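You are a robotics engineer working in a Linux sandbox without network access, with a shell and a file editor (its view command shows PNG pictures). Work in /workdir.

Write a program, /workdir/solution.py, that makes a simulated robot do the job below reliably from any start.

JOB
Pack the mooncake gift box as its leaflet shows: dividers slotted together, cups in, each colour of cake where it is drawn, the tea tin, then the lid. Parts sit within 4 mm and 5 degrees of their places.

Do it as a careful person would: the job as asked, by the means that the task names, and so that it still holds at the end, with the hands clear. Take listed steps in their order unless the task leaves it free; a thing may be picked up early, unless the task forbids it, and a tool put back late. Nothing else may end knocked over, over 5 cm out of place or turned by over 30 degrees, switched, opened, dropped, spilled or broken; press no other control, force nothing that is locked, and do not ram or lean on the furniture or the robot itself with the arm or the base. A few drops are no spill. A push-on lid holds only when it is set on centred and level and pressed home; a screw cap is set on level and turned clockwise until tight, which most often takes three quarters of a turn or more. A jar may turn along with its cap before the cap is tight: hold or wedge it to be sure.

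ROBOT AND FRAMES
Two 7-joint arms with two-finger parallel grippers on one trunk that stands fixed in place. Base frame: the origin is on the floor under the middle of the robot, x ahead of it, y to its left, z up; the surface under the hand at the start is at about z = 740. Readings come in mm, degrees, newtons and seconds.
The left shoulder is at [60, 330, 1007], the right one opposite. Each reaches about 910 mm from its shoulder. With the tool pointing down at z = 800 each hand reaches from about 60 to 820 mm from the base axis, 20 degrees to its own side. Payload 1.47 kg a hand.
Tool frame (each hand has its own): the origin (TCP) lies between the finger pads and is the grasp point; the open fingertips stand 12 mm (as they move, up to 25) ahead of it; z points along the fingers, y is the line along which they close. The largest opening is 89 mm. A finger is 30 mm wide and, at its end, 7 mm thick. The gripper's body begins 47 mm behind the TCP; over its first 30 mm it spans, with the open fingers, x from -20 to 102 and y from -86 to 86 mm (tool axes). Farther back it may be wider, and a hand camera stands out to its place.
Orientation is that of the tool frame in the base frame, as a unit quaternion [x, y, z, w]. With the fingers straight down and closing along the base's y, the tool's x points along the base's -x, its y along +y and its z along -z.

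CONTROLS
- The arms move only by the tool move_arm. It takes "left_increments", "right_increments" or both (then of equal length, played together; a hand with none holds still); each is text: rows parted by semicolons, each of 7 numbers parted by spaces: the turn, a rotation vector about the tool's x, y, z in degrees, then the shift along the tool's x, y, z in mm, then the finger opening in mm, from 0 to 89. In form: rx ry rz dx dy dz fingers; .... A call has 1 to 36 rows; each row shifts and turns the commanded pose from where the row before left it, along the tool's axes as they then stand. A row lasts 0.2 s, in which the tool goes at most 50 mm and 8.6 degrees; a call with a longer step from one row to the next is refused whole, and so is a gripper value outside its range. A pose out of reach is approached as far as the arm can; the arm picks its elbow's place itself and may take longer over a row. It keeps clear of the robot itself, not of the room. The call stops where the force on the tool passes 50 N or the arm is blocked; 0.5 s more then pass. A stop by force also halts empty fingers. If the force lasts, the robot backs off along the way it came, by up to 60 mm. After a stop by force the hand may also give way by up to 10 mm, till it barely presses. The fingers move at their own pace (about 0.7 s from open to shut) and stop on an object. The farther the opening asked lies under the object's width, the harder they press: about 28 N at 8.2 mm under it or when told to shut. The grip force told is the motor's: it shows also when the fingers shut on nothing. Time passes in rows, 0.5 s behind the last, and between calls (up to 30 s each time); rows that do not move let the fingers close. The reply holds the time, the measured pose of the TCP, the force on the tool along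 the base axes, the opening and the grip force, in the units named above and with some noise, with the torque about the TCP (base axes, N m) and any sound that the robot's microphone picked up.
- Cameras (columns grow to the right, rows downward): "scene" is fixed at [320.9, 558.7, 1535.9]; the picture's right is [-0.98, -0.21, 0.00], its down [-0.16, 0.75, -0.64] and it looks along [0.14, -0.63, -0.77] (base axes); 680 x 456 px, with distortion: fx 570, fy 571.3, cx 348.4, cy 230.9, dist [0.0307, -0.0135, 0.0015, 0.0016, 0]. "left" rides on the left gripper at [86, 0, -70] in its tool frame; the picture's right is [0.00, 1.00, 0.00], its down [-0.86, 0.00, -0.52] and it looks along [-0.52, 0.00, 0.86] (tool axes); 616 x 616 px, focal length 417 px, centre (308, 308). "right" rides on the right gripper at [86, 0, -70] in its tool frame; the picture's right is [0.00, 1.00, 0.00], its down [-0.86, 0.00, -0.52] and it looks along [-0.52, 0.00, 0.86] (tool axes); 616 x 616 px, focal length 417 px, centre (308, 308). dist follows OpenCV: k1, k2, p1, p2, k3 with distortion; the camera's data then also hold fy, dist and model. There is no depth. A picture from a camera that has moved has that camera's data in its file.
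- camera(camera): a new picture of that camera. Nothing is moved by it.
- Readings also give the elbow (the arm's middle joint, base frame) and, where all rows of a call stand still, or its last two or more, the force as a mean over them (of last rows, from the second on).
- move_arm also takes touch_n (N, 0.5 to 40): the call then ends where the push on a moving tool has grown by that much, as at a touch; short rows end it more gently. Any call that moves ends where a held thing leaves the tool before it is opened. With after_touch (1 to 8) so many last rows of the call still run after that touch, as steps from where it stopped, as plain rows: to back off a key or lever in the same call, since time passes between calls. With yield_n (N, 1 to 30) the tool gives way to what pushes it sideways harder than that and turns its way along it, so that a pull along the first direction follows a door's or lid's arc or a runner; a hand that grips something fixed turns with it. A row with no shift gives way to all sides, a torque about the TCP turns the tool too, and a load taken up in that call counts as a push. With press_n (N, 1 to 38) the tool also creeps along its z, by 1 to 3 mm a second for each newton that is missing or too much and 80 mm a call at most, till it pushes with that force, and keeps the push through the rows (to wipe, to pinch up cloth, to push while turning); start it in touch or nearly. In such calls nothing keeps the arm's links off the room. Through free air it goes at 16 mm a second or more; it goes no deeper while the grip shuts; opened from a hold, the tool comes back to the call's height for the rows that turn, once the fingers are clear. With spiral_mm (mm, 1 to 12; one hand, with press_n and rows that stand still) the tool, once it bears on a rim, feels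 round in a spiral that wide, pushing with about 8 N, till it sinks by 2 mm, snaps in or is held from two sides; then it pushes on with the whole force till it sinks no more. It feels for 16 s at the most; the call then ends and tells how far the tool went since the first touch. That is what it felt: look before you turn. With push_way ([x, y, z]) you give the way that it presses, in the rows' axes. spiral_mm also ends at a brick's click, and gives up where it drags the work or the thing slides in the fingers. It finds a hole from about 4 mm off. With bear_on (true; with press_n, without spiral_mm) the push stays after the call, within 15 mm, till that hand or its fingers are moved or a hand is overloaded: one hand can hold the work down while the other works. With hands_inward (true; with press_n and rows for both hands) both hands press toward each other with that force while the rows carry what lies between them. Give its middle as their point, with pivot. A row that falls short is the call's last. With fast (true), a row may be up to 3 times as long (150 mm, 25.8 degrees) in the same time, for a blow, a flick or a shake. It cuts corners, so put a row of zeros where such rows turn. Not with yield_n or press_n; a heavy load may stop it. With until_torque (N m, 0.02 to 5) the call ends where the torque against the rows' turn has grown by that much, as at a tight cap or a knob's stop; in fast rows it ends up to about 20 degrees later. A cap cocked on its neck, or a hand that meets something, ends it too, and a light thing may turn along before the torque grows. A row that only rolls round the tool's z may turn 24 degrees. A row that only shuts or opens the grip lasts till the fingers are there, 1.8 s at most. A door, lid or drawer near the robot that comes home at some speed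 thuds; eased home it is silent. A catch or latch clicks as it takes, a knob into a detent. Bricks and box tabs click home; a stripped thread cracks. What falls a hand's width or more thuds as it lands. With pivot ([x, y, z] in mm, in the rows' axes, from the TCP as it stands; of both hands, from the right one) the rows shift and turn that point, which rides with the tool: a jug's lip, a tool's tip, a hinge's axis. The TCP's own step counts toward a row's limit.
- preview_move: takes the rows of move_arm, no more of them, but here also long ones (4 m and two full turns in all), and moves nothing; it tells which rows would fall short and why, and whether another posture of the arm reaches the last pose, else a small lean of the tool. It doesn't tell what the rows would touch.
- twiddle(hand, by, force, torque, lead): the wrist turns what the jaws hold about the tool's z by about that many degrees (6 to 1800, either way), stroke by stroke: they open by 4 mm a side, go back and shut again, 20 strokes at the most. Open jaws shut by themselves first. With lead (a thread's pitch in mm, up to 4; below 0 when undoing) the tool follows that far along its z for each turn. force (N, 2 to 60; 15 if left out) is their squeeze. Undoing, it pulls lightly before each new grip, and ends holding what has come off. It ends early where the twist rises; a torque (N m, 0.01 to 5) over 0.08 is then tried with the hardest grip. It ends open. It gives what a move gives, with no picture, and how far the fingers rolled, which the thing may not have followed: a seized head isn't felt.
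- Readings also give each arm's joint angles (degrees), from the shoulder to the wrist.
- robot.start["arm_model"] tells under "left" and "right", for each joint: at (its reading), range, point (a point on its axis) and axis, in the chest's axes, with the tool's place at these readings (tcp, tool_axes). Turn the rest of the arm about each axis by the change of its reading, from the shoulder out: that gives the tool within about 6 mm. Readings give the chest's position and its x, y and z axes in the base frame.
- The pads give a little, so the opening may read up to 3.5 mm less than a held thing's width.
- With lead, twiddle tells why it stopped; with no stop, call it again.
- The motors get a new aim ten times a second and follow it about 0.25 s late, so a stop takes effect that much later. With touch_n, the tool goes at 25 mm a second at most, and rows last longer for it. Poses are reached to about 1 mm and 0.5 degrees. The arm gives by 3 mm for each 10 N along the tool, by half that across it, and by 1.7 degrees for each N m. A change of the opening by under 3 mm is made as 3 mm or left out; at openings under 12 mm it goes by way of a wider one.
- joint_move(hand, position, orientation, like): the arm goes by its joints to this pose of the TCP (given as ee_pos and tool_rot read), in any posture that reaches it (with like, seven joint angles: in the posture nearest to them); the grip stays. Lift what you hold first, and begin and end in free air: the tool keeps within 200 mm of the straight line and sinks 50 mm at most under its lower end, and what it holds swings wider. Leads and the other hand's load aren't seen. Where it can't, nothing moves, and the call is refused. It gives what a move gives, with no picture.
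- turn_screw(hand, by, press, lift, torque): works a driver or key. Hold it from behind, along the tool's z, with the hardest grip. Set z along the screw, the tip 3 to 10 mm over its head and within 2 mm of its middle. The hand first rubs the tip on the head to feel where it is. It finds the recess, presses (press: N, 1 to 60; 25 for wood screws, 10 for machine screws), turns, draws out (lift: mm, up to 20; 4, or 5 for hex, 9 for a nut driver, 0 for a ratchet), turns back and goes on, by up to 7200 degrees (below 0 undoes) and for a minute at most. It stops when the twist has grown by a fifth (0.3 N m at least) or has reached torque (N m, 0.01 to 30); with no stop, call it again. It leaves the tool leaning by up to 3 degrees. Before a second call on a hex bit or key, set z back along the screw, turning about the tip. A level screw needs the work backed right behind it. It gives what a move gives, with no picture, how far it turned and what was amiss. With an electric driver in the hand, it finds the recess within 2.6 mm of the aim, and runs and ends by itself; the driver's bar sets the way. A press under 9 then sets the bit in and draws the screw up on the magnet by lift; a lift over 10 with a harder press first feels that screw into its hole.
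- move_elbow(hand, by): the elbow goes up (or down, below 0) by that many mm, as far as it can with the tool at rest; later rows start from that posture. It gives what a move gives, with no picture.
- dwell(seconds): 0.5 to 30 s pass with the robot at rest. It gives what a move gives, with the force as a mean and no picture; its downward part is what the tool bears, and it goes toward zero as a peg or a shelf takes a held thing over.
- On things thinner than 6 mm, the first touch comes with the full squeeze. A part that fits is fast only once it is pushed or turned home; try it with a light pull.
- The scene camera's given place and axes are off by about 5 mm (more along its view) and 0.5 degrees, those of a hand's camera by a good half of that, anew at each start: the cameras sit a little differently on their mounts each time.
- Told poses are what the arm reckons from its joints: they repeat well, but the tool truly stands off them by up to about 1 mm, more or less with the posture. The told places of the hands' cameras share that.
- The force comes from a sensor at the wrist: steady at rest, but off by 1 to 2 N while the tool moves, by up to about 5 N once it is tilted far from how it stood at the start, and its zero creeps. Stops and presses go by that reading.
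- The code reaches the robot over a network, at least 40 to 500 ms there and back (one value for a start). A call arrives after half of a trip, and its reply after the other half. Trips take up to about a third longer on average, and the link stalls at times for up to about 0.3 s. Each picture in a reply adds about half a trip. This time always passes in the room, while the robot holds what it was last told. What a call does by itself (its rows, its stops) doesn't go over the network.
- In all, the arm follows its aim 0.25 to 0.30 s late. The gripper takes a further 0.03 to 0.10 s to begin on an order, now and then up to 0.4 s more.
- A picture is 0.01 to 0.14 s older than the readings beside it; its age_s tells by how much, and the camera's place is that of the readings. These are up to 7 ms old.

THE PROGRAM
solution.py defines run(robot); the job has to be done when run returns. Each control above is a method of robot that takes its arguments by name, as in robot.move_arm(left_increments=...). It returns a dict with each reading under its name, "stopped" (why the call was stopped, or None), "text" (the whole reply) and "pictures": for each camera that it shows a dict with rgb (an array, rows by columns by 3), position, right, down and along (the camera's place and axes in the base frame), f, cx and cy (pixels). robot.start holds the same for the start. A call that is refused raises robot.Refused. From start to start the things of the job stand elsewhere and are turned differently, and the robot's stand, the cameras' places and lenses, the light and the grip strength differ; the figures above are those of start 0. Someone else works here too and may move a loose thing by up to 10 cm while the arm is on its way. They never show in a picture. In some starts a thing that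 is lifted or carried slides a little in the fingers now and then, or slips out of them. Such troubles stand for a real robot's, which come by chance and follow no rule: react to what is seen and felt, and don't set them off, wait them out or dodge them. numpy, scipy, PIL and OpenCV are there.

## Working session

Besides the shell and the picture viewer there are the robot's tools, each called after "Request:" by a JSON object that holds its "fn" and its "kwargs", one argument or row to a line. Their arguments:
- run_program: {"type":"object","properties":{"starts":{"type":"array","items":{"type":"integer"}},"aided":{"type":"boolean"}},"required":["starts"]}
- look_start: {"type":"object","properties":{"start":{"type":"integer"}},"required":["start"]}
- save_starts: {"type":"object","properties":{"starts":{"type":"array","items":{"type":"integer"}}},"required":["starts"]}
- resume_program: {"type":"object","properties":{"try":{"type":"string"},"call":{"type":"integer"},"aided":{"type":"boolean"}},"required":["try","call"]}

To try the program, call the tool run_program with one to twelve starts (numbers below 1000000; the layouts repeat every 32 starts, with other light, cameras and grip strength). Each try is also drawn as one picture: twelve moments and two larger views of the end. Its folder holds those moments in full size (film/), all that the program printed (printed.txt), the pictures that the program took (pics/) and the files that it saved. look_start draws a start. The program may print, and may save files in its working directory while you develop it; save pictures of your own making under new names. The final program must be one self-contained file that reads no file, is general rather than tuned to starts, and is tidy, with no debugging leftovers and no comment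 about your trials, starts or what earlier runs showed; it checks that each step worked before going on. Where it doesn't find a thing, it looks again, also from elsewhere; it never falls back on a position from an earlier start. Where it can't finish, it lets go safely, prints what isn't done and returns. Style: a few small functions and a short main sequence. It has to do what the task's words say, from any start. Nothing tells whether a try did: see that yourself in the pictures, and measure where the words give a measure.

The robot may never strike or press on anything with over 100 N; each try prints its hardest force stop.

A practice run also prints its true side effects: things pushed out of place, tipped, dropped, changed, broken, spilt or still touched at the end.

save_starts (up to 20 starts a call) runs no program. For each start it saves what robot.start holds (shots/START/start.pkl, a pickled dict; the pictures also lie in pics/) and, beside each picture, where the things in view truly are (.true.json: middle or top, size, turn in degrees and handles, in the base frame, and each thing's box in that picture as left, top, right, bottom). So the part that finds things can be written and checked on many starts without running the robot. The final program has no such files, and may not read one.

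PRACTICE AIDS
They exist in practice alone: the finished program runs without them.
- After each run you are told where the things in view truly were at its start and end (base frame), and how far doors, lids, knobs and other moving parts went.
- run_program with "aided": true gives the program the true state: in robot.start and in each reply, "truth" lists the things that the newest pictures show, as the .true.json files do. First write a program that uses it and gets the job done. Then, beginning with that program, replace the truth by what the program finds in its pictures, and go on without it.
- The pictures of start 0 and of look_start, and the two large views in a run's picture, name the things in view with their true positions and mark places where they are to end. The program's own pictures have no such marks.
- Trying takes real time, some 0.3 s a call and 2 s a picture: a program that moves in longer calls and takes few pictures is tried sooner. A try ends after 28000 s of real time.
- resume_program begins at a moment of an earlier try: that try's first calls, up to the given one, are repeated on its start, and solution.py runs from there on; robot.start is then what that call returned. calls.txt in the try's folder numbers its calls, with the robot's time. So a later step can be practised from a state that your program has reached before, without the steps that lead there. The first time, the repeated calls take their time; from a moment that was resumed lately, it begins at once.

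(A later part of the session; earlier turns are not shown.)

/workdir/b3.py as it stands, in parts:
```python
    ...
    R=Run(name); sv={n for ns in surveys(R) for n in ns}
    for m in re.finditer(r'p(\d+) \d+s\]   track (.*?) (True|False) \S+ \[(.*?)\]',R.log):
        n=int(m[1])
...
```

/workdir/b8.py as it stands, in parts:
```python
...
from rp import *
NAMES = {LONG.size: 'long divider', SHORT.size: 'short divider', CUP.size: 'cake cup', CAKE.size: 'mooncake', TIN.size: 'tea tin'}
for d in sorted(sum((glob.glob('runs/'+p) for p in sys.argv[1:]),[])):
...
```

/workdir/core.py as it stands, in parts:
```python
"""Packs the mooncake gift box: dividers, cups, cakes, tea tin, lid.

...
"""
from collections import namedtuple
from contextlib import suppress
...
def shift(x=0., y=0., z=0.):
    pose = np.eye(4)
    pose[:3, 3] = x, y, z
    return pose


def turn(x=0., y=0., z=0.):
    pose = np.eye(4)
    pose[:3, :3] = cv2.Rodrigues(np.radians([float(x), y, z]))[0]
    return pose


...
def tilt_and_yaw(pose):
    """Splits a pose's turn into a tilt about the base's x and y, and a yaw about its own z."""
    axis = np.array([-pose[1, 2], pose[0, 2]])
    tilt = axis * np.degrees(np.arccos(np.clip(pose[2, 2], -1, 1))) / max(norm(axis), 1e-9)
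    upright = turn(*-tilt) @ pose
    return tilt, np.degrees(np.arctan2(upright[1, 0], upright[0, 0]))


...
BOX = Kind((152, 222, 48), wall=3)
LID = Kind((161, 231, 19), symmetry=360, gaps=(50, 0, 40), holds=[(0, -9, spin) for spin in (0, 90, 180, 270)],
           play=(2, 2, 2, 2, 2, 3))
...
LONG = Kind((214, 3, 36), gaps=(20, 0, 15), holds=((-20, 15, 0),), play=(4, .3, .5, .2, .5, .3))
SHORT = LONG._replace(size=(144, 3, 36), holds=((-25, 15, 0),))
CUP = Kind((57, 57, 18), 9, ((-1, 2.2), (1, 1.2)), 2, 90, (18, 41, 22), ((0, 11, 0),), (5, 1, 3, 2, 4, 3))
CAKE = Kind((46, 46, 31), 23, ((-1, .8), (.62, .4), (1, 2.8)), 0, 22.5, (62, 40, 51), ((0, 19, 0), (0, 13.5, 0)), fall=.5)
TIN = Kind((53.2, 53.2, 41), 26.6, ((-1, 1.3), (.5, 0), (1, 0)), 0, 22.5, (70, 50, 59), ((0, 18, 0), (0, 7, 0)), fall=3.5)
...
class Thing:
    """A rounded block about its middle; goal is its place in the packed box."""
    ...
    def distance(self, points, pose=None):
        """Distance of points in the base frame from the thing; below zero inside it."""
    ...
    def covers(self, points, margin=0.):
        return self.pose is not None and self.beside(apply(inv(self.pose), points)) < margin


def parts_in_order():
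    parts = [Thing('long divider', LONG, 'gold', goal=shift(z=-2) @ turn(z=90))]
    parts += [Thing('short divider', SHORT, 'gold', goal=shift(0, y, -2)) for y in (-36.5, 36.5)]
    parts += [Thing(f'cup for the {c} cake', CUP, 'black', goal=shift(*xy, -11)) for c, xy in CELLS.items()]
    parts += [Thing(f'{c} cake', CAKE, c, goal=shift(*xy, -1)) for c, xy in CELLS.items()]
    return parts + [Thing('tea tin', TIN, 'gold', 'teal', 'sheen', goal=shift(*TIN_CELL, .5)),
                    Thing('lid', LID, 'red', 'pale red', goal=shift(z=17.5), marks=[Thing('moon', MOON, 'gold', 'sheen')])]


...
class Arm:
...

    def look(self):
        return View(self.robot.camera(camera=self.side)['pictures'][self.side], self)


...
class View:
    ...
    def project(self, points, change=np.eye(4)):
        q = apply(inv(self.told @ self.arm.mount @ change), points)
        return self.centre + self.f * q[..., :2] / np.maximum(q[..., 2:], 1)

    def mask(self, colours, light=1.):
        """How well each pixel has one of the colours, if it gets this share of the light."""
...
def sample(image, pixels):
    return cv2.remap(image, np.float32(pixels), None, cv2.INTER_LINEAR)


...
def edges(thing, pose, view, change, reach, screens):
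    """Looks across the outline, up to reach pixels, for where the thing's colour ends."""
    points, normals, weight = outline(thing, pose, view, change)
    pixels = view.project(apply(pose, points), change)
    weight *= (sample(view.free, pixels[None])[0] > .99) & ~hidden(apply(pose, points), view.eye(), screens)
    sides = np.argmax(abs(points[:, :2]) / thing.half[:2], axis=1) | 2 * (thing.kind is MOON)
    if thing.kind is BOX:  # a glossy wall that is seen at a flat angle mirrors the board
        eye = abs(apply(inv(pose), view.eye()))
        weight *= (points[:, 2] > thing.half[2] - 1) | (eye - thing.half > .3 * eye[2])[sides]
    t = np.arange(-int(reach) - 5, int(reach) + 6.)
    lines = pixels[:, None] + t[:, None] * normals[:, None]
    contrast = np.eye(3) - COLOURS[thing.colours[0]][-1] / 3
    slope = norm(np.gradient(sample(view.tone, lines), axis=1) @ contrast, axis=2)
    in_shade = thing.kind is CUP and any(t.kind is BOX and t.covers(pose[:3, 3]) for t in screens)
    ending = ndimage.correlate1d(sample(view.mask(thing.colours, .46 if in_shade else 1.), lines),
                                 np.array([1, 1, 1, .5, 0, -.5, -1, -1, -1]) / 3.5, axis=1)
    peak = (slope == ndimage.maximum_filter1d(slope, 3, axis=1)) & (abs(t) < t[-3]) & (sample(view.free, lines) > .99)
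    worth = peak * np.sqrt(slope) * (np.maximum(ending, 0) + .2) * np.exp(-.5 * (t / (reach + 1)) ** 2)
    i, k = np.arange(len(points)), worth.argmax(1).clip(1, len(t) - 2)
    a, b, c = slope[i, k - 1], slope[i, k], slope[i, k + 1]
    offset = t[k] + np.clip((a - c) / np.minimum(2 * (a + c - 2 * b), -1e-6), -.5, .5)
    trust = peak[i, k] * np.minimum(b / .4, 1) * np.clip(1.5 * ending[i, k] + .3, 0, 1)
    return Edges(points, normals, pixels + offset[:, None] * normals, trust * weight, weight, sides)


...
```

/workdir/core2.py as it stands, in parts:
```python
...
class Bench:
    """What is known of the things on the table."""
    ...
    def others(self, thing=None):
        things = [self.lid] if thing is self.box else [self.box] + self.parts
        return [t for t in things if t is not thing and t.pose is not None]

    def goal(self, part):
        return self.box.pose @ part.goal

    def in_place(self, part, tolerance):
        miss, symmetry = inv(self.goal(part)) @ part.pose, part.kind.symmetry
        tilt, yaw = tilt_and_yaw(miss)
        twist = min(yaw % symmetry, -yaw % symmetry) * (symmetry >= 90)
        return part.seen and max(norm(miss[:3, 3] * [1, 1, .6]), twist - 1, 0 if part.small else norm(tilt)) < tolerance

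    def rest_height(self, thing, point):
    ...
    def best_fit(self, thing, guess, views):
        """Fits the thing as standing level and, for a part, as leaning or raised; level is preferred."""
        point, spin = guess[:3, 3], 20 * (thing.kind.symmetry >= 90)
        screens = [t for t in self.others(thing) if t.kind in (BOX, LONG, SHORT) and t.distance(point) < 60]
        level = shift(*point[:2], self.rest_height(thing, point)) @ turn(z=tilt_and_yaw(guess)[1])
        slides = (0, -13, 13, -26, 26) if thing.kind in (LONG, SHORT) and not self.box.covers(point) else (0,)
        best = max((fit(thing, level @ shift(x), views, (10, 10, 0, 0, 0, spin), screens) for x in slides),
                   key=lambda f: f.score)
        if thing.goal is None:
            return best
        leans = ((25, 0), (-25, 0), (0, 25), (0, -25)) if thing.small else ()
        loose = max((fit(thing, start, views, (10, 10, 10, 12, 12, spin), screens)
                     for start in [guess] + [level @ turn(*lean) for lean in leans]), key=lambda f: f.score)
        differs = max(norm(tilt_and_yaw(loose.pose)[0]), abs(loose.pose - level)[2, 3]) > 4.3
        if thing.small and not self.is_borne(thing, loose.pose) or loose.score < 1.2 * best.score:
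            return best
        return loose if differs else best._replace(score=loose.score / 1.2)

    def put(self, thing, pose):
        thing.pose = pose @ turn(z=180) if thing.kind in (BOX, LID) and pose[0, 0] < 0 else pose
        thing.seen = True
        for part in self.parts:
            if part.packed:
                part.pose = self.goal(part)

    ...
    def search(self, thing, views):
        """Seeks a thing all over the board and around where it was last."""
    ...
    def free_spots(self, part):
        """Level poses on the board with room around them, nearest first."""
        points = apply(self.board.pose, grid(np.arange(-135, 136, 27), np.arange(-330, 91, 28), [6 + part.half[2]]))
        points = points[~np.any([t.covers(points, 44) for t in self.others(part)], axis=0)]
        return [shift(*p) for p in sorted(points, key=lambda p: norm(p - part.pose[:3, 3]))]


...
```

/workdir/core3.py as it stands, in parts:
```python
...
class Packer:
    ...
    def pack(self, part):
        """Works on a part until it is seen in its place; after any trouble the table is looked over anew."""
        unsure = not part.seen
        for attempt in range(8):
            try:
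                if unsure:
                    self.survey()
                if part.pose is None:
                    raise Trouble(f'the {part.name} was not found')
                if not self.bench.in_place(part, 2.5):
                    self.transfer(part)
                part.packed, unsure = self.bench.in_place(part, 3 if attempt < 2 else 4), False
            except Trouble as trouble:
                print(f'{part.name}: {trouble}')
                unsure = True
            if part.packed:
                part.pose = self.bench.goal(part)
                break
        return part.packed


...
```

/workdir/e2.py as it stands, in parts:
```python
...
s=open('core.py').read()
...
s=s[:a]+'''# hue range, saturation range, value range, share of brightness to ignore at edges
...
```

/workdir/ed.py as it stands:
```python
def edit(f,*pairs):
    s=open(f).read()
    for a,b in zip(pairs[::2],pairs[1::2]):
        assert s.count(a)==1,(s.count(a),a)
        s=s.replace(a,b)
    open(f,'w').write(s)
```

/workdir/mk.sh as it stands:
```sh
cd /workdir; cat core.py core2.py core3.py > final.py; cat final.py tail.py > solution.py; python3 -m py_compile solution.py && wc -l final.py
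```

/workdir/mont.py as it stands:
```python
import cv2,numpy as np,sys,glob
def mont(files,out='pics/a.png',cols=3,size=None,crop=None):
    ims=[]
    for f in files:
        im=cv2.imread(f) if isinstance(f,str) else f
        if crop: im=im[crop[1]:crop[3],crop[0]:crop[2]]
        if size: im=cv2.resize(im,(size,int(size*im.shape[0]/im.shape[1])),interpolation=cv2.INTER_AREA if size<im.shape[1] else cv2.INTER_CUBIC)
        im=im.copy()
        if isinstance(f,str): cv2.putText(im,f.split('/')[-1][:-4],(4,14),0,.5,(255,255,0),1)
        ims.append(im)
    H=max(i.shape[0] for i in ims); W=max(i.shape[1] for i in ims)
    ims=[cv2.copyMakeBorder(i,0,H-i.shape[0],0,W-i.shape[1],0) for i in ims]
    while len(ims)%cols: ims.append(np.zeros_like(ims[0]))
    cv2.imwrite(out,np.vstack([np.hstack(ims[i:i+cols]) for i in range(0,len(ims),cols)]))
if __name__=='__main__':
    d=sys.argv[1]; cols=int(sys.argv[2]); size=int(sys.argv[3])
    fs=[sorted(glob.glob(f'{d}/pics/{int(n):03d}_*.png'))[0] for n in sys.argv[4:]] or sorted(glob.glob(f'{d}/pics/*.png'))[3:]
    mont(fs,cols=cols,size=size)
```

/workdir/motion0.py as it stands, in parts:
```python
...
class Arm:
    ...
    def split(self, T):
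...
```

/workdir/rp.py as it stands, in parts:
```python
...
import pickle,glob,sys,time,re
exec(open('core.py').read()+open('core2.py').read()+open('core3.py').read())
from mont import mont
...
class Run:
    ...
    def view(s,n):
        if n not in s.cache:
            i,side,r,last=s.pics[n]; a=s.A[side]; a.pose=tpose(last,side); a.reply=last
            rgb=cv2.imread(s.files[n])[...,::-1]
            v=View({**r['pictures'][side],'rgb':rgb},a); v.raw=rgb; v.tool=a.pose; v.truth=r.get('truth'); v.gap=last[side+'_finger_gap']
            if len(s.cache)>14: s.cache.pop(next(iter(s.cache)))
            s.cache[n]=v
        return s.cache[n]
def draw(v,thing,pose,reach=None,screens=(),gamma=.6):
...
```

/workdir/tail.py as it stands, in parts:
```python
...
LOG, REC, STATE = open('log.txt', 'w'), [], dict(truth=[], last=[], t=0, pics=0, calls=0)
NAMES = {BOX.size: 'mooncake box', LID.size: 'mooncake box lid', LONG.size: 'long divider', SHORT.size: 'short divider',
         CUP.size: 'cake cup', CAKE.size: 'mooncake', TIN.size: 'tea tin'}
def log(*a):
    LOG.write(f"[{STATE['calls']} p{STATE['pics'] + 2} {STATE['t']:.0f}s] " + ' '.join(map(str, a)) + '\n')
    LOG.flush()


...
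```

```bash
cd /workdir && cat > st2.py <<'E'
import re,glob,sys,numpy as np
np.set_printoptions(suppress=True,precision=1,linewidth=200)
from collections import defaultdict
S=defaultdict(list); V=lambda s:np.array([float(x) for x in s.split()])
for f in sorted(glob.glob(f'runs/{sys.argv[1]}/log.txt')):
    for l in open(f):
        m=re.search(r'held (.*?) ([\d.]+) moved \[(.*?)\] \[(.*?)\].*?ERR \[(.*?)\] truetilt (\d+).*guess.*?ERR \[(.*?)\]',l)
        if m:
            k='cup' if 'cup' in m[1] else 'cake' if 'cake' in m[1] else m[1]
            h,g=V(m[5]),V(m[7])
            if np.linalg.norm(g)>30: continue
            S[k].append([np.linalg.norm(h[:2]),np.linalg.norm(g[:2]),np.linalg.norm((h+g)[:2]/2),100*float(m[2])])
            if np.linalg.norm(g)>2.6 or np.linalg.norm(h[:2])>2 or int(m[6])>2: print(f[9:-8],k,m[2],'moved',V(m[3]),V(m[4]),'held',h,'guess',g,'tt',m[6])
for k,a in S.items():
    a=np.array(a); print(k,len(a),*[f'{n} {np.percentile(a[:,i],[50,90,100])}' for i,n in enumerate(('held','guess','mean'))],a[:,3].min())
E
python3 st2.py '021_*'
cat > b9.py <<'E'
"""In-box measurements replayed."""
from rp import *
NAMES = {LONG.size: 'long divider', SHORT.size: 'short divider', CUP.size: 'cake cup', CAKE.size: 'mooncake', TIN.size: 'tea tin'}
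from collections import defaultdict
S=defaultdict(list)
for d in sorted(sum((glob.glob('runs/'+p) for p in sys.argv[2:]),[])):
    R=Run(d[5:]); b=Bench(); b.board.pose=shift(*map(float,re.search(r'search board \[(.*?)\]',R.log)[1].split())); b.board.seen=True; L=R.log.split('\n'); out=[]
    for prev,l in zip(L,L[1:]):
        m=re.search(r'p(\d+) \d+s\]   track (.*?) (True|False)',l); part=next((p for p in b.parts if not p.packed),None)
        if 'PACKED' in l: part.packed=True; part.seen=True
        if m and 'rebox' in prev and 'togoal' in l and m[2]==part.name and re.search(sys.argv[1],m[2]) and part.kind is not LID:
            n=int(m[1]); V=[R.view(n-4),R.view(n-3)]; T=[t for k in range(n-4,n+1) for t in R.pics[k][2]['truth']]
            B=[t for t in T if t['name']=='mooncake box'][0]
            b.put(b.box,shift(*map(float,re.search(r'\] \[(.*?)\] tilt',prev)[1].split()))@turn(z=B['yaw']+90+float(prev.split()[-1])))
            f=b.best_fit(part,b.goal(part),V); t=min([t for t in T if t['name']==NAMES[part.kind.size]],key=lambda t:norm(f.pose[:3,3]-t['centre']))
            e=f.pose[:3,3]-t['centre']; tl=norm(tilt_and_yaw(f.pose)[0])
            S[part.kind.size].append((norm(e[:2]),tl,f.score*100)); out.append(f'{(V[0].tool[:3,:3].T@e)[:2]} {f.score:.2f}'+(f' T{tl:.0f}' if tl>1 else ''))
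    print(d[5:],*out,flush=True)
for k,a in S.items(): a=np.array(a); print(k,np.percentile(a[:,0],[50,90,100]),(a[:,1]>1).sum(),np.percentile(a[:,2],[0,50]))
E
python3 b9.py '^\w+ cake' '021_*' > o1.txt &
sleep 3; python3 - <<'E'
from ed import edit
edit('core2.py',"if t.kind in (BOX, LONG, SHORT) and t.distance(point) < 60]","if (t.packed or t.kind in (BOX, LONG, SHORT)) and t.distance(point) < 60]")
E
python3 b9.py '^\w+ cake' '021_*' > o2.txt; wait; cat o1.txt o2.txt
```

```text
start4 long divider 0.85 moved [ 1.7 -0.2  0. ] [-0.   0.   0.2] held [ 1.1 -0.7 -0.6] guess [ 1.1 -2.4 -0.6] tt 1
start4 cup 0.63 moved [ 1.4 -0.2  2.1] [ 0.1 -0.2 -0. ] held [ 0.8 -0.3  0.4] guess [ 2.2 -0.4 -1.7] tt 1
start44 cup 0.71 moved [ 1.3  0.3 -0.2] [-0.1 -0.1 -0.3] held [-1.7  1.5 -1.9] guess [-0.5  2.  -1.8] tt 0
start46 cup 0.77 moved [ 1.3 -0.1  2.4] [ 0.2 -0.3 -0. ] held [-0.8  0.2 -0.2] guess [ 0.5 -0.  -2.6] tt 0
start46 cup 0.79 moved [-0.1  0.1  0.5] [-0.1 -1.1 -0.4] held [-2.4  1.2  1.1] guess [-2.3  1.1  0.6] tt 2
start46 cake 0.86 moved [ 1.3  0.2 -2.3] [ 0.1 -1.8  0. ] held [ 0.2 -0.3  0.2] guess [-0.8  0.6  2.5] tt 0
start47 cup 0.71 moved [1.3 0.2 0.1] [-0.2  0.7 -0.1] held [-2.3  0.3 -0.8] guess [-1.   0.5 -1. ] tt 0
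start47 cake 0.72 moved [-0.   0.   0.5] [ 0.  -1.9 -0. ] held [-0.5 -0.5  0.7] guess [-0.5 -0.5  0.1] tt 4
start48 cup 0.71 moved [ 2.7 -0.2  2. ] [-0.2  0.6  0.5] held [ 2.9 -1.2 -0.5] guess [ 0.2 -0.7 -2.6] tt 1
start48 cup 0.61 moved [-1.  -0.1  1.3] [0.  0.4 0.1] held [-1.3  0.5 -0.6] guess [-2.3  0.5 -1.9] tt 1
start48 cake 0.73 moved [ 1.4  0.1 -2.9] [ 0.1 -0.8  0. ] held [-1.4  0.3  0.7] guess [-0.4  1.2  3.6] tt 1
start48 lid 0.98 moved [0.7 0.8 1.8] [ 0.  -0.1  0.3] held [ 1.4 -1.8  0.9] guess [ 0.6 -2.5 -0.9] tt 0
start49 cup 0.65 moved [ 1.1 -0.2  0.9] [0.  0.2 0.2] held [-2.3  0.1 -1.4] guess [-1.2  0.  -2.4] tt 0
start50 cake 0.69 moved [ 3.9  0.1 -3. ] [ 0.1 -2.   0. ] held [ 1.3 -1.5 -0.2] guess [-1.6  1.3  2.7] tt 13
long divider 9 held [0.7 0.9 1.3] guess [0.7 1.7 2.6] mean [0.7 1.2 1.9] 54.0
short divider 16 held [0.7 1.3 1.5] guess [0.8 1.2 1.3] mean [0.7 1.1 1.1] 79.0
cup 40 held [1.3 2.3 3.1] guess [0.9 2.  2.5] mean [1.  1.8 2.6] 54.0
cake 39 held [0.9 1.4 2. ] guess [0.7 1.4 2.1] mean [0.7 1.2 1.3] 53.0
tea tin 7 held [0.7 1.2 1.4] guess [0.9 1.4 1.6] mean [0.7 1.3 1.3] 77.0
lid 7 held [1.4 1.8 2.3] guess [1.3 2.2 2.6] mean [1.2 2.  2.4] 98.0
021_start4 [-1.3  0.2] 0.72 [-1.  -0.1] 0.63 [-2.5  0. ] 0.67 T15 [-0.3  0.3] 0.58 [-0.8  0.4] 0.80
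021_start44 [-1.7  1.5] 0.72 T13 [0.3 1.5] 0.61 [-0.3 -1. ] 0.67 [-0.1 -1.1] 0.70 T7 [ 0.2 -0.7] 0.72
021_start46 [-0.1  0.5] 0.66 [-0.7  0.7] 0.62 [ 0.  -0.5] 0.71 [-0.2 -0.2] 0.71 T6 [-0.6 -0.3] 0.61
021_start47 [-1.1  0. ] 0.66 [-2.1  1.5] 0.63 T23 [-0.7  0.2] 0.59 [-1.  -0.1] 0.73 T10 [-0.7  0.5] 0.74
021_start48 [0.5 0.4] 0.74 T6 [-1.  -0.5] 0.59 [-0.3 -0.8] 0.66 [-0.7  0. ] 0.69 T7 [-0.4 -0.4] 0.60
021_start49 [-0.3  0.4] 0.63 [-1.1 -0.4] 0.58 [-0.5 -0.2] 0.68 [-1.7  0.2] 0.69 T23 [-0.4 -0.1] 0.70
021_start50 [-0.9  0.4] 0.62 [-1.6  0.1] 0.63 [-1.8  0.1] 0.64 [-1.9  1. ] 0.71 T24 [-1.3  0.2] 0.64
021_start51
(46, 46, 31) [1.  2.  2.6] 10 [57.6 65.8]
021_start4 [-1.3  0.2] 0.72 [-1.  -0.1] 0.63 [-2.1 -0.3] 0.65 T9 [-0.3  0.3] 0.58 [-0.8  0.4] 0.80
021_start44 [-1.7  1.5] 0.72 T13 [0.3 1.5] 0.61 [-0.3 -1. ] 0.67 [-0.1 -1.1] 0.70 T7 [ 0.2 -0.7] 0.72
021_start46 [-0.1  0.5] 0.66 [-0.7  0.7] 0.62 [ 0.  -0.5] 0.71 [-0.2 -0.2] 0.71 T6 [-0.6 -0.3] 0.61
021_start47 [-1.1  0. ] 0.66 [-2.1  1.5] 0.63 T23 [-0.7  0.2] 0.59 [-1.7  0.5] 0.74 T22 [-0.7  0.5] 0.74
021_start48 [0.5 0.4] 0.74 T6 [-1.  -0.5] 0.59 [-0.3 -0.8] 0.66 [-0.7  0. ] 0.69 T7 [-0.4 -0.4] 0.60
021_start49 [-0.3  0.4] 0.63 [-1.1 -0.4] 0.58 [-0.5 -0.2] 0.68 [-1.7  0.2] 0.70 T23 [-0.4 -0.1] 0.70
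021_start50 [-0.9  0.4] 0.62 [-1.6  0.1] 0.63 [-1.8  0.1] 0.64 [-1.9  1. ] 0.71 T24 [-1.2  0.2] 0.65
021_start51
(46, 46, 31) [1.  2.  2.6] 10 [57.6 65.8]
```

```bash
cd /workdir && cat > d3.py <<'E'
from rp import *
ims=[]
for spec in sys.argv[1:]:
    name,n,col=spec.split(':'); R=Run(name); n=int(n)
    for k in (n-4,n-3):
        v=R.view(k); th=Thing(col,CAKE,col)
        t=min([t for t in v.truth if t['name']=='mooncake'],key=lambda t:norm(R.view(n-4).tool[:2,3]-t['centre'][:2])); P=shift(*t['centre'])
        im=draw(v,th,P,6,gamma=1); c=np.int32(v.project(P[:3,3])); im=cv2.copyMakeBorder(im,100,100,100,100,0)[c[1]:c[1]+200,c[0]:c[0]+200]
        ims.append(cv2.resize(im,(400,400),interpolation=cv2.INTER_CUBIC))
cv2.imwrite('pics/a.png',np.vstack([np.hstack(ims[i:i+4]) for i in range(0,len(ims),4)]))
E
python3 d3.py 021_start50:117:white 021_start47:104:pink 021_start44:111:yellow 021_start4:158:green
```

```text
(no output)
```

View /workdir/pics/a.png

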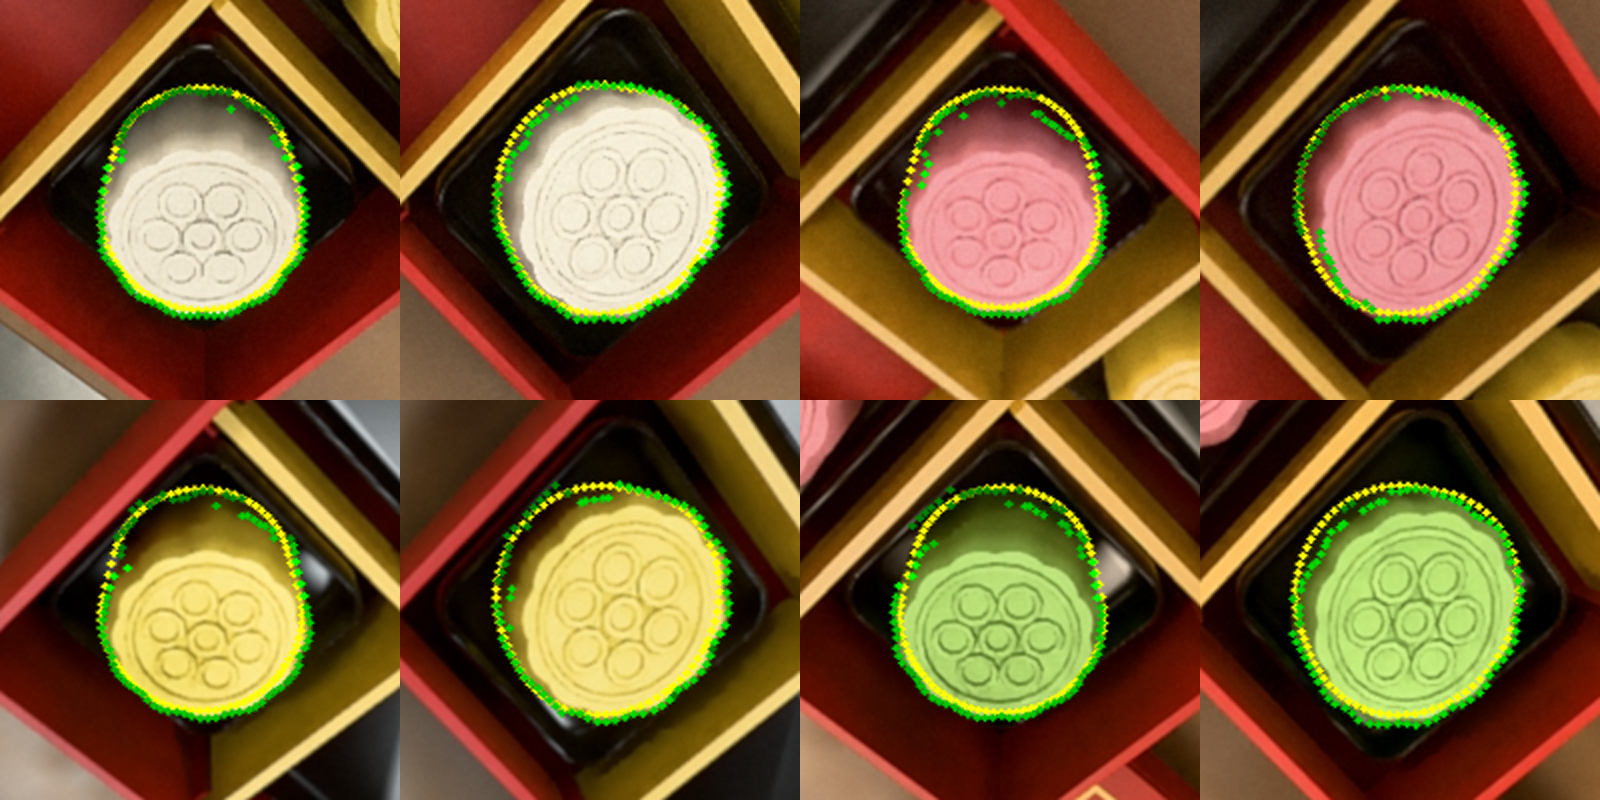

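```bash
cd /workdir && python3 - <<'E'
from ed import edit
edit('core2.py',"if (t.packed or t.kind in (BOX, LONG, SHORT)) and t.distance(point) < 60]","if t.kind in (BOX, LONG, SHORT) and t.distance(point) < 60]")
edit('core.py',"""    in_shade = thing.kind is CUP and any(t.kind is BOX and t.covers(pose[:3, 3]) for t in screens)
    ending = ndimage.correlate1d(sample(view.mask(thing.colours, .46 if in_shade else 1.), lines),
""","""    ending = ndimage.correlate1d(sample(view.mask(thing.colours, .46 if in_shade and thing.kind is CUP else 1.), lines),
""","""    t = np.arange(-int(reach) - 5""","""    in_shade = thing.small and any(t.kind is BOX and t.covers(pose[:3, 3]) for t in screens)
    if in_shade:  # too little light reaches its foot
        weight *= points[:, 2] > -2
    t = np.arange(-int(reach) - 5""",
"((-1, .8), (.62, .4), (1, 2.8))","((-1, 1), (.62, .2), (1, 2.3))")
E
export OMP_NUM_THREADS=1 OPENBLAS_NUM_THREADS=1
python3 b9.py '^\w+ cake' '021_*' > o1.txt & python3 b9.py 'cup|tin' '021_*' > o2.txt; wait; cat o1.txt; tail -2 o2.txt; grep T o2.txt
```

```text
021_start4 [-1.2  0.2] 0.84 [-0.9 -0.2] 0.86 [-1.3 -0.6] 0.70 [0.1 0.3] 0.81 [-0.7  0.4] 0.89
021_start44 [-0.9  1.3] 0.80 [0.7 1.1] 0.76 [-0.4 -0.9] 0.85 [-0.3 -0.6] 0.81 [ 0.1 -0.6] 0.82
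021_start46 [0.2 0.4] 0.79 [-0.3  0.3] 0.81 [ 0.1 -0.3] 0.86 [-0.6 -0.4] 0.75 [-0.3 -0.4] 0.83
021_start47 [-0.9 -0.4] 0.80 [-1.3  1. ] 0.73 [-0.4  0.3] 0.79 [-0.5 -0.2] 0.81 [-0.8  0.7] 0.79
021_start48 [1.4 0.1] 0.85 T4 [-0.7 -0.6] 0.80 [-0.3 -0.6] 0.78 [ 0.9 -0.3] 0.84 T8 [ 0.1 -0.4] 0.78
021_start49 [-0.1  0.4] 0.78 [-0.7 -0.6] 0.77 [-0.4 -0.1] 0.81 [ 0.5 -1. ] 0.87 T5 [-0.4  0. ] 0.74
021_start50 [-0.9  0.5] 0.80 [-1.6  0.2] 0.78 [-1.7  0.3] 0.77 [-1.1  0.6] 0.76 [-1.1  0.1] 0.84
021_start51
(46, 46, 31) [0.9 1.5 1.7] 3 [70.2 80. ]
(57, 57, 18) [0.7 1.1 1.4] 0 [72.  87.3]
(53.2, 53.2, 41) [0.7 1.1 1.2] 0 [65.1 71. ]
```

```bash
cd /workdir && python3 - <<'E'
from ed import edit
edit('core.py',"from collections import namedtuple","import time\nfrom collections import namedtuple",
"""    def look(self):
""","""    def look(self):
        time.sleep(.2)  # a picture is a little older than its readings, so the arm has to be at rest
""")
edit('core2.py',
"""        return part.seen and max(norm(miss[:3, 3] * [1, 1, .6]), twist - 1, 0 if part.small else norm(tilt)) < tolerance
""","""        lengthwise = .4 if part.kind in (LONG, SHORT) else 1  # the walls hide a divider's ends, and hold them
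        return part.seen and max(norm(miss[:3, 3] * [lengthwise, 1, .6]), twist - 1,
                                 norm(tilt) / (4 if part.small else 1)) < tolerance
""",
'''room around them, nearest first."""''','''room around them, those near the box first."""''',
"for t in self.others(part)], axis=0)]\n        return [shift(*p) for p in sorted(points, key=lambda p: norm(p - part.pose[:3, 3]))]",
"for t in self.others()], axis=0)]\n        return [shift(*p) for p in sorted(points, key=lambda p: norm(p - self.box.pose[:3, 3]))]")
edit('core3.py',"3 if attempt < 2 else 4)","2.5 if attempt < 2 else 3.7)")
E
sh mk.sh; cat t8.py
```

```text
799 final.py
from ds import *
seen=set()
def world(s):
    T=things(s); B=Bench(); b=[t for t in T if t['name']=='mooncake box'][0]
    B.box.pose=shift(*b['centre'])@turn(z=b['yaw']+90); B.board.pose=B.box.pose@shift(55,0,-30)
    pool={k:[t for t in T if t['name']==n] for k,n in ((id(LONG),'long divider'),(id(SHORT),'short divider'),(id(CUP),'cake cup'),(id(CAKE),'mooncake'),(id(TIN),'tea tin'),(id(LID),'mooncake box lid'))}
    rng=np.random.default_rng(s)
    for p in B.parts:
        L=pool[id(p.kind)]
        if not L: continue
        t=L.pop(rng.integers(len(L))); c=np.array(t['centre'],float)
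        if p.kind is LID: p.pose=shift(*c[:2],761.5)@turn(z=t['yaw']+90); continue
        q=apply(inv(B.board.pose),c); d=np.abs(q[:2])-B.board.half[:2]; k=d.argmax(); o=np.zeros(3); o[k]=np.sign(q[k]); o=B.board.pose[:3,:3]@o
        p.pose=shift(*c)@turn(*np.cross([0,0,1],o)*t['tilt'])@turn(z=t['yaw'])
    return B
class R: pass
if __name__=='__main__':
  for s in range(int(sys.argv[1]),int(sys.argv[2])):
    r=R(); r.start=pickle.load(open(f'shots/{s}/start.pkl','rb')); arms=[Arm(r,'left'),Arm(r,'right')]
    for a in arms: a.pose=a.rest; a.parked=True
    B=world(s); out=[]; t0=time.time()
    for p in B.parts:
        if p.pose is None: out.append('?'); continue
        txt=''
        for k in range(3):
            try: pl=plan_step(B,arms,p)
            except Trouble: txt+='FAIL'+str(apply(inv(B.box.pose),p.pose[:3,3]).round())+str(p.pose[:3,3])+str(norm(tilt_and_yaw(p.pose)[0]).round()); break
            lean=norm(tilt_and_yaw(pl.hold@DOWN)[0]); txt+=pl.arm.side[0].upper()+(f'{lean:.0f}' if lean>1 else '')
            try: viewpoint(B,pl.arm,p,pl.start@pl.hold)
            except Trouble: txt+='(noview)'
            for a in arms: a.pose=a.rest; a.parked=True
            pl.arm.pose=way_up(pl.end,pl.hold)[1]; pl.arm.parked=False; p.pose=pl.end@shift(z=-p.kind.fall)
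            if norm(p.pose[:3,3]-B.goal(p)[:3,3])<1: break
            txt+='>'
        p.pose=B.goal(p); p.packed=True; out.append(txt)
    print(s,' '.join(out[:3]),'|',' '.join(out[3:8]),'|',' '.join(out[8:13]),'|',' '.join(out[13:]),round(time.time()-t0),flush=True)
```

Request:
{"fn": "run_program", "kwargs": {
  "starts": [51,52,53,54,56,57,58,59],
  "aided": true
}}

```text
start 51: the program ran to its end; ended at 1229 s after 663 calls; force stops 0; side effects: none; picture: runs/022_start51/film.png
truly, at the start (base frame, mm): long divider middle [516.0, 365.0, 770.0], turned -85.0 degrees; short divider middle [426.0, 357.0, 770.0], turned -85.0 degrees; short divider middle [471.0, 361.0, 770.0], turned -85.0 degrees; cake cup middle [678.0, 173.0, 761.0], turned -85.0 degrees; mooncake middle [585.0, -206.0, 767.0], turned -85.0 degrees; cake cup middle [686.0, 84.0, 761.0], turned -85.0 degrees; mooncake middle [527.0, -49.0, 767.0], turned -50.0 degrees; cake cup middle [785.0, -210.0, 761.0], turned 100.0 degrees; mooncake middle [610.0, -128.0, 767.0], turned -70.0 degrees; cake cup middle [720.0, -80.0, 761.0], turned 87.0 degrees; mooncake middle [509.0, -242.0, 767.0], turned 159.0 degrees; cake cup middle [709.0, -185.0, 761.0], turned -85.0 degrees; mooncake middle [670.0, -1.0, 767.0], turned -33.0 degrees; tea tin middle [534.0, -130.0, 772.0], turned 9.0 degrees; mooncake box lid middle [642.0, 361.0, 774.0], turned -85.0 degrees; mooncake box middle [532.0, 116.0, 776.0], turned -85.0 degrees
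truly, at the end (base frame, mm): mooncake box lid middle [530.0, 118.0, 806.0], turned -84.0 degrees; mooncake box middle [530.0, 116.0, 776.0], turned -84.0 degrees
short divider: the short divider does not go down
yellow cake: stopped in row 9 (right hand): the held thing left the tool; the commanded pose is now the measured one
lid: the lid is not where it was thought to be

start 52: the program ran to its end; ended at 852 s after 484 calls; force stops 0; side effects: none; picture: runs/022_start52/film.png
truly, at the start (base frame, mm): long divider middle [474.0, 268.0, 770.0], turned -86.0 degrees; short divider middle [384.0, 261.0, 770.0], turned -86.0 degrees; short divider middle [429.0, 264.0, 770.0], turned -86.0 degrees; cake cup middle [643.0, 38.0, 761.0], turned -163.0 degrees; mooncake middle [416.0, -357.0, 767.0], turned 150.0 degrees; cake cup middle [356.0, 132.0, 759.0], turned 92.0 degrees; mooncake middle [363.0, -53.0, 762.0], turned 87.0 degrees; cake cup middle [630.0, -104.0, 761.0], turned 30.0 degrees; mooncake middle [441.0, -155.0, 767.0], turned -49.0 degrees; cake cup middle [655.0, -195.0, 761.0], turned -86.0 degrees; mooncake middle [603.0, -321.0, 767.0], turned 0.0 degrees; cake cup middle [704.0, -277.0, 761.0], turned 13.0 degrees; mooncake middle [527.0, -242.0, 767.0], turned -163.0 degrees; tea tin middle [447.0, -231.0, 772.0], turned -86.0 degrees; mooncake box lid middle [600.0, 262.0, 774.0], turned -86.0 degrees; mooncake box middle [488.0, 18.0, 776.0], turned -86.0 degrees
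truly, at the end (base frame, mm): mooncake box lid middle [489.0, 18.0, 806.0], turned -86.0 degrees; staff t-shirt middle [669.0, 566.0, 784.0], its own corners (two of the hem, then the upper outer ends) [[575.0, 550.0, 744.0], [678.0, 586.0, 742.0], [598.0, 431.0, 752.0], [595.0, 620.0, 741.0]], the middle of its top edge [782.0, 542.0, 745.0], 12% lying open

start 53: the program ran to its end; ended at 1162 s after 514 calls; force stops 0; side effects: none; picture: runs/022_start53/film.png
truly, at the start (base frame, mm): long divider middle [471.0, 165.0, 770.0], turned -94.0 degrees; short divider middle [381.0, 172.0, 770.0], turned -94.0 degrees; short divider middle [426.0, 169.0, 770.0], turned -94.0 degrees; cake cup middle [625.0, -47.0, 761.0], turned 152.0 degrees; mooncake middle [469.0, -418.0, 767.0], turned 33.0 degrees; cake cup middle [614.0, -139.0, 761.0], turned 141.0 degrees; mooncake middle [332.0, -236.0, 767.0], turned 175.0 degrees; cake cup middle [624.0, -228.0, 761.0], turned 177.0 degrees; mooncake middle [341.0, -414.0, 767.0], turned 65.0 degrees; cake cup middle [563.0, -381.0, 761.0], turned 161.0 degrees; mooncake middle [471.0, -241.0, 767.0], turned 104.0 degrees; cake cup middle [647.0, -435.0, 761.0], turned 55.0 degrees; mooncake middle [316.0, -142.0, 763.0], turned -165.0 degrees; tea tin middle [407.0, -332.0, 772.0], turned -122.0 degrees; mooncake box lid middle [595.0, 141.0, 774.0], turned -94.0 degrees; mooncake box middle [448.0, -84.0, 776.0], turned -94.0 degrees
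truly, at the end (base frame, mm): mooncake box lid middle [448.0, -82.0, 806.0], turned -94.0 degrees; staff t-shirt middle [708.0, 431.0, 784.0], its own corners (two of the hem, then the upper outer ends) [[613.0, 429.0, 744.0], [720.0, 449.0, 742.0], [618.0, 308.0, 752.0], [643.0, 496.0, 741.0]], the middle of its top edge [816.0, 391.0, 745.0], 12% lying open; mooncake box middle [448.0, -83.0, 776.0], turned -94.0 degrees

start 54: the program ran to its end; ended at 1386 s after 662 calls; force stops 0; side effects: none; picture: runs/022_start54/film.png
truly, at the start (base frame, mm): long divider middle [464.0, 313.0, 770.0], turned -91.0 degrees; short divider middle [374.0, 314.0, 770.0], turned -91.0 degrees; short divider middle [419.0, 313.0, 770.0], turned -91.0 degrees; cake cup middle [621.0, 115.0, 761.0], turned 30.0 degrees; mooncake middle [510.0, -266.0, 767.0], turned -2.0 degrees; cake cup middle [622.0, 27.0, 761.0], turned -179.0 degrees; mooncake middle [414.0, -278.0, 767.0], turned 79.0 degrees; cake cup middle [633.0, -101.0, 761.0], turned 7.0 degrees; mooncake middle [473.0, -183.0, 767.0], turned -51.0 degrees; cake cup middle [681.0, -303.0, 758.0], turned -164.0 degrees; mooncake middle [601.0, -272.0, 767.0], turned -77.0 degrees; cake cup middle [595.0, -187.0, 761.0], turned 164.0 degrees; mooncake middle [475.0, -103.0, 767.0], turned -11.0 degrees; tea tin middle [388.0, -181.0, 772.0], turned -91.0 degrees; mooncake box lid middle [588.0, 295.0, 774.0], turned -91.0 degrees; mooncake box middle [453.0, 63.0, 776.0], turned -91.0 degrees
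truly, at the end (base frame, mm): mooncake box lid middle [454.0, 63.0, 806.0], turned -91.0 degrees
cup for the purple cake: the cup for the purple cake does not go down
cup for the purple cake: the hand met something on its way to the cup for the purple cake
cup for the purple cake: the cup for the purple cake is not in the hand

start 56: the program ran to its end; ended at 949 s after 522 calls; force stops 0; side effects: none; picture: runs/022_start56/film.png
truly, at the start (base frame, mm): long divider middle [592.0, 211.0, 770.0], turned -91.0 degrees; short divider middle [502.0, 213.0, 770.0], turned -91.0 degrees; short divider middle [547.0, 212.0, 770.0], turned -91.0 degrees; cake cup middle [461.0, 75.0, 759.0], turned -11.0 degrees; mooncake middle [695.0, -382.0, 767.0], turned 87.0 degrees; cake cup middle [768.0, -95.0, 761.0], turned -48.0 degrees; mooncake middle [481.0, -199.0, 767.0], turned -71.0 degrees; cake cup middle [732.0, -175.0, 761.0], turned -91.0 degrees; mooncake middle [605.0, -284.0, 767.0], turned -51.0 degrees; cake cup middle [700.0, -270.0, 761.0], turned -112.0 degrees; mooncake middle [530.0, -396.0, 767.0], turned -90.0 degrees; cake cup middle [769.0, -392.0, 761.0], turned -160.0 degrees; mooncake middle [606.0, -204.0, 767.0], turned -11.0 degrees; tea tin middle [520.0, -283.0, 772.0], turned -91.0 degrees; mooncake box lid middle [716.0, 195.0, 774.0], turned -91.0 degrees; mooncake box middle [583.0, -38.0, 776.0], turned -91.0 degrees
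truly, at the end (base frame, mm): mooncake box lid middle [583.0, -38.0, 806.0], turned -91.0 degrees
cup for the green cake: the hand met something on its way to the cup for the green cake

start 57: the program ran to its end; ended at 1155 s after 513 calls; force stops 0; side effects: none; picture: runs/022_start57/film.png
truly, at the start (base frame, mm): long divider middle [457.0, 214.0, 770.0], turned -90.0 degrees; short divider middle [367.0, 213.0, 770.0], turned -90.0 degrees; short divider middle [412.0, 214.0, 770.0], turned -90.0 degrees; cake cup middle [644.0, 2.0, 761.0], turned -11.0 degrees; mooncake middle [468.0, -369.0, 767.0], turned -179.0 degrees; cake cup middle [604.0, -80.0, 761.0], turned -90.0 degrees; mooncake middle [395.0, -202.0, 767.0], turned -70.0 degrees; cake cup middle [605.0, -170.0, 761.0], turned -90.0 degrees; mooncake middle [537.0, -383.0, 767.0], turned 1.0 degrees; cake cup middle [628.0, -254.0, 761.0], turned 111.0 degrees; mooncake middle [389.0, -400.0, 767.0], turned -102.0 degrees; cake cup middle [606.0, -383.0, 761.0], turned 99.0 degrees; mooncake middle [324.0, -100.0, 763.0], turned -113.0 degrees; tea tin middle [396.0, -282.0, 772.0], turned -90.0 degrees; mooncake box lid middle [582.0, 200.0, 774.0], turned -90.0 degrees; mooncake box middle [454.0, -36.0, 776.0], turned -90.0 degrees
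truly, at the end (base frame, mm): mooncake box lid middle [454.0, -36.0, 806.0], turned -90.0 degrees; staff t-shirt middle [672.0, 498.0, 784.0], its own corners (two of the hem, then the upper outer ends) [[577.0, 488.0, 744.0], [682.0, 517.0, 742.0], [592.0, 368.0, 752.0], [602.0, 557.0, 741.0]], the middle of its top edge [783.0, 466.0, 745.0], 12% lying open

start 58: the program ran to its end; ended at 1037 s after 537 calls; force stops 0; side effects: none; picture: runs/022_start58/film.png
truly, at the start (base frame, mm): long divider middle [513.0, 148.0, 770.0], turned -95.0 degrees; short divider middle [423.0, 156.0, 770.0], turned -95.0 degrees; short divider middle [468.0, 152.0, 770.0], turned -95.0 degrees; cake cup middle [644.0, -41.0, 761.0], turned -173.0 degrees; mooncake middle [449.0, -450.0, 767.0], turned 124.0 degrees; cake cup middle [634.0, -157.0, 761.0], turned -95.0 degrees; mooncake middle [406.0, -258.0, 767.0], turned 140.0 degrees; cake cup middle [625.0, -338.0, 761.0], turned 127.0 degrees; mooncake middle [494.0, -347.0, 767.0], turned -55.0 degrees; cake cup middle [670.0, -479.0, 761.0], turned -62.0 degrees; mooncake middle [358.0, -477.0, 762.0], turned 11.0 degrees; cake cup middle [566.0, -456.0, 761.0], turned -128.0 degrees; mooncake middle [540.0, -271.0, 767.0], turned -103.0 degrees; tea tin middle [409.0, -340.0, 772.0], turned -95.0 degrees; mooncake box lid middle [636.0, 124.0, 774.0], turned -95.0 degrees; mooncake box middle [488.0, -100.0, 776.0], turned -95.0 degrees
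truly, at the end (base frame, mm): mooncake box lid middle [488.0, -97.0, 806.0], turned -93.0 degrees; mooncake box middle [489.0, -98.0, 776.0], turned -94.0 degrees

start 59: the program ran to its end; ended at 1250 s after 726 calls; force stops 0; side effects: none; picture: runs/022_start59/film.png
truly, at the start (base frame, mm): long divider middle [598.0, 235.0, 770.0], turned -95.0 degrees; short divider middle [508.0, 243.0, 770.0], turned -95.0 degrees; short divider middle [553.0, 239.0, 770.0], turned -95.0 degrees; cake cup middle [757.0, 33.0, 761.0], turned -177.0 degrees; mooncake middle [523.0, -189.0, 767.0], turned 86.0 degrees; cake cup middle [717.0, -71.0, 761.0], turned -95.0 degrees; mooncake middle [429.0, -142.0, 762.0], turned 145.0 degrees; cake cup middle [709.0, -161.0, 761.0], turned -95.0 degrees; mooncake middle [664.0, -356.0, 767.0], turned 7.0 degrees; cake cup middle [719.0, -276.0, 761.0], turned -109.0 degrees; mooncake middle [634.0, -264.0, 767.0], turned 127.0 degrees; cake cup middle [759.0, -369.0, 761.0], turned -160.0 degrees; mooncake middle [613.0, -178.0, 767.0], turned 63.0 degrees; tea tin middle [490.0, -252.0, 772.0], turned -95.0 degrees; mooncake box lid middle [721.0, 209.0, 774.0], turned -95.0 degrees; mooncake box middle [571.0, -13.0, 776.0], turned -95.0 degrees
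truly, at the end (base frame, mm): long divider middle [615.0, 233.0, 760.0], turned -95.0 degrees; short divider middle [569.0, -45.0, 774.0], turned -94.0 degrees; short divider middle [570.0, 233.0, 760.0], turned -95.0 degrees; cake cup middle [757.0, 32.0, 761.0], turned -177.0 degrees; mooncake middle [523.0, -189.0, 767.0], turned 86.0 degrees; cake cup middle [716.0, -71.0, 761.0], turned -95.0 degrees; mooncake middle [428.0, -142.0, 762.0], turned 145.0 degrees; cake cup middle [709.0, -161.0, 761.0], turned -95.0 degrees; mooncake middle [664.0, -356.0, 767.0], turned 7.0 degrees; cake cup middle [719.0, -276.0, 761.0], turned -109.0 degrees; mooncake middle [634.0, -264.0, 767.0], turned 127.0 degrees; cake cup middle [759.0, -369.0, 761.0], turned -160.0 degrees; mooncake middle [613.0, -178.0, 767.0], turned 63.0 degrees; tea tin middle [490.0, -252.0, 772.0], turned -95.0 degrees; mooncake box lid middle [721.0, 209.0, 774.0], turned -95.0 degrees
short divider: the short divider does not go down
short divider: the short divider does not go down
short divider: the short divider does not go down
short divider: the short divider does not go down
short divider: stopped in row 6 (left hand): the held thing left the tool; the commanded pose is now the measured one
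short divider: the short divider does not go down
short divider: the short divider does not go down
short divider: the short divider does not go down
Not done: short divider, short divider, cup for the yellow cake, cup for the pink cake, cup for the green cake, cup for the white cake, cup for the purple cake, yellow cake, pink cake, green cake, white cake, purple cake, tea tin, lid
```

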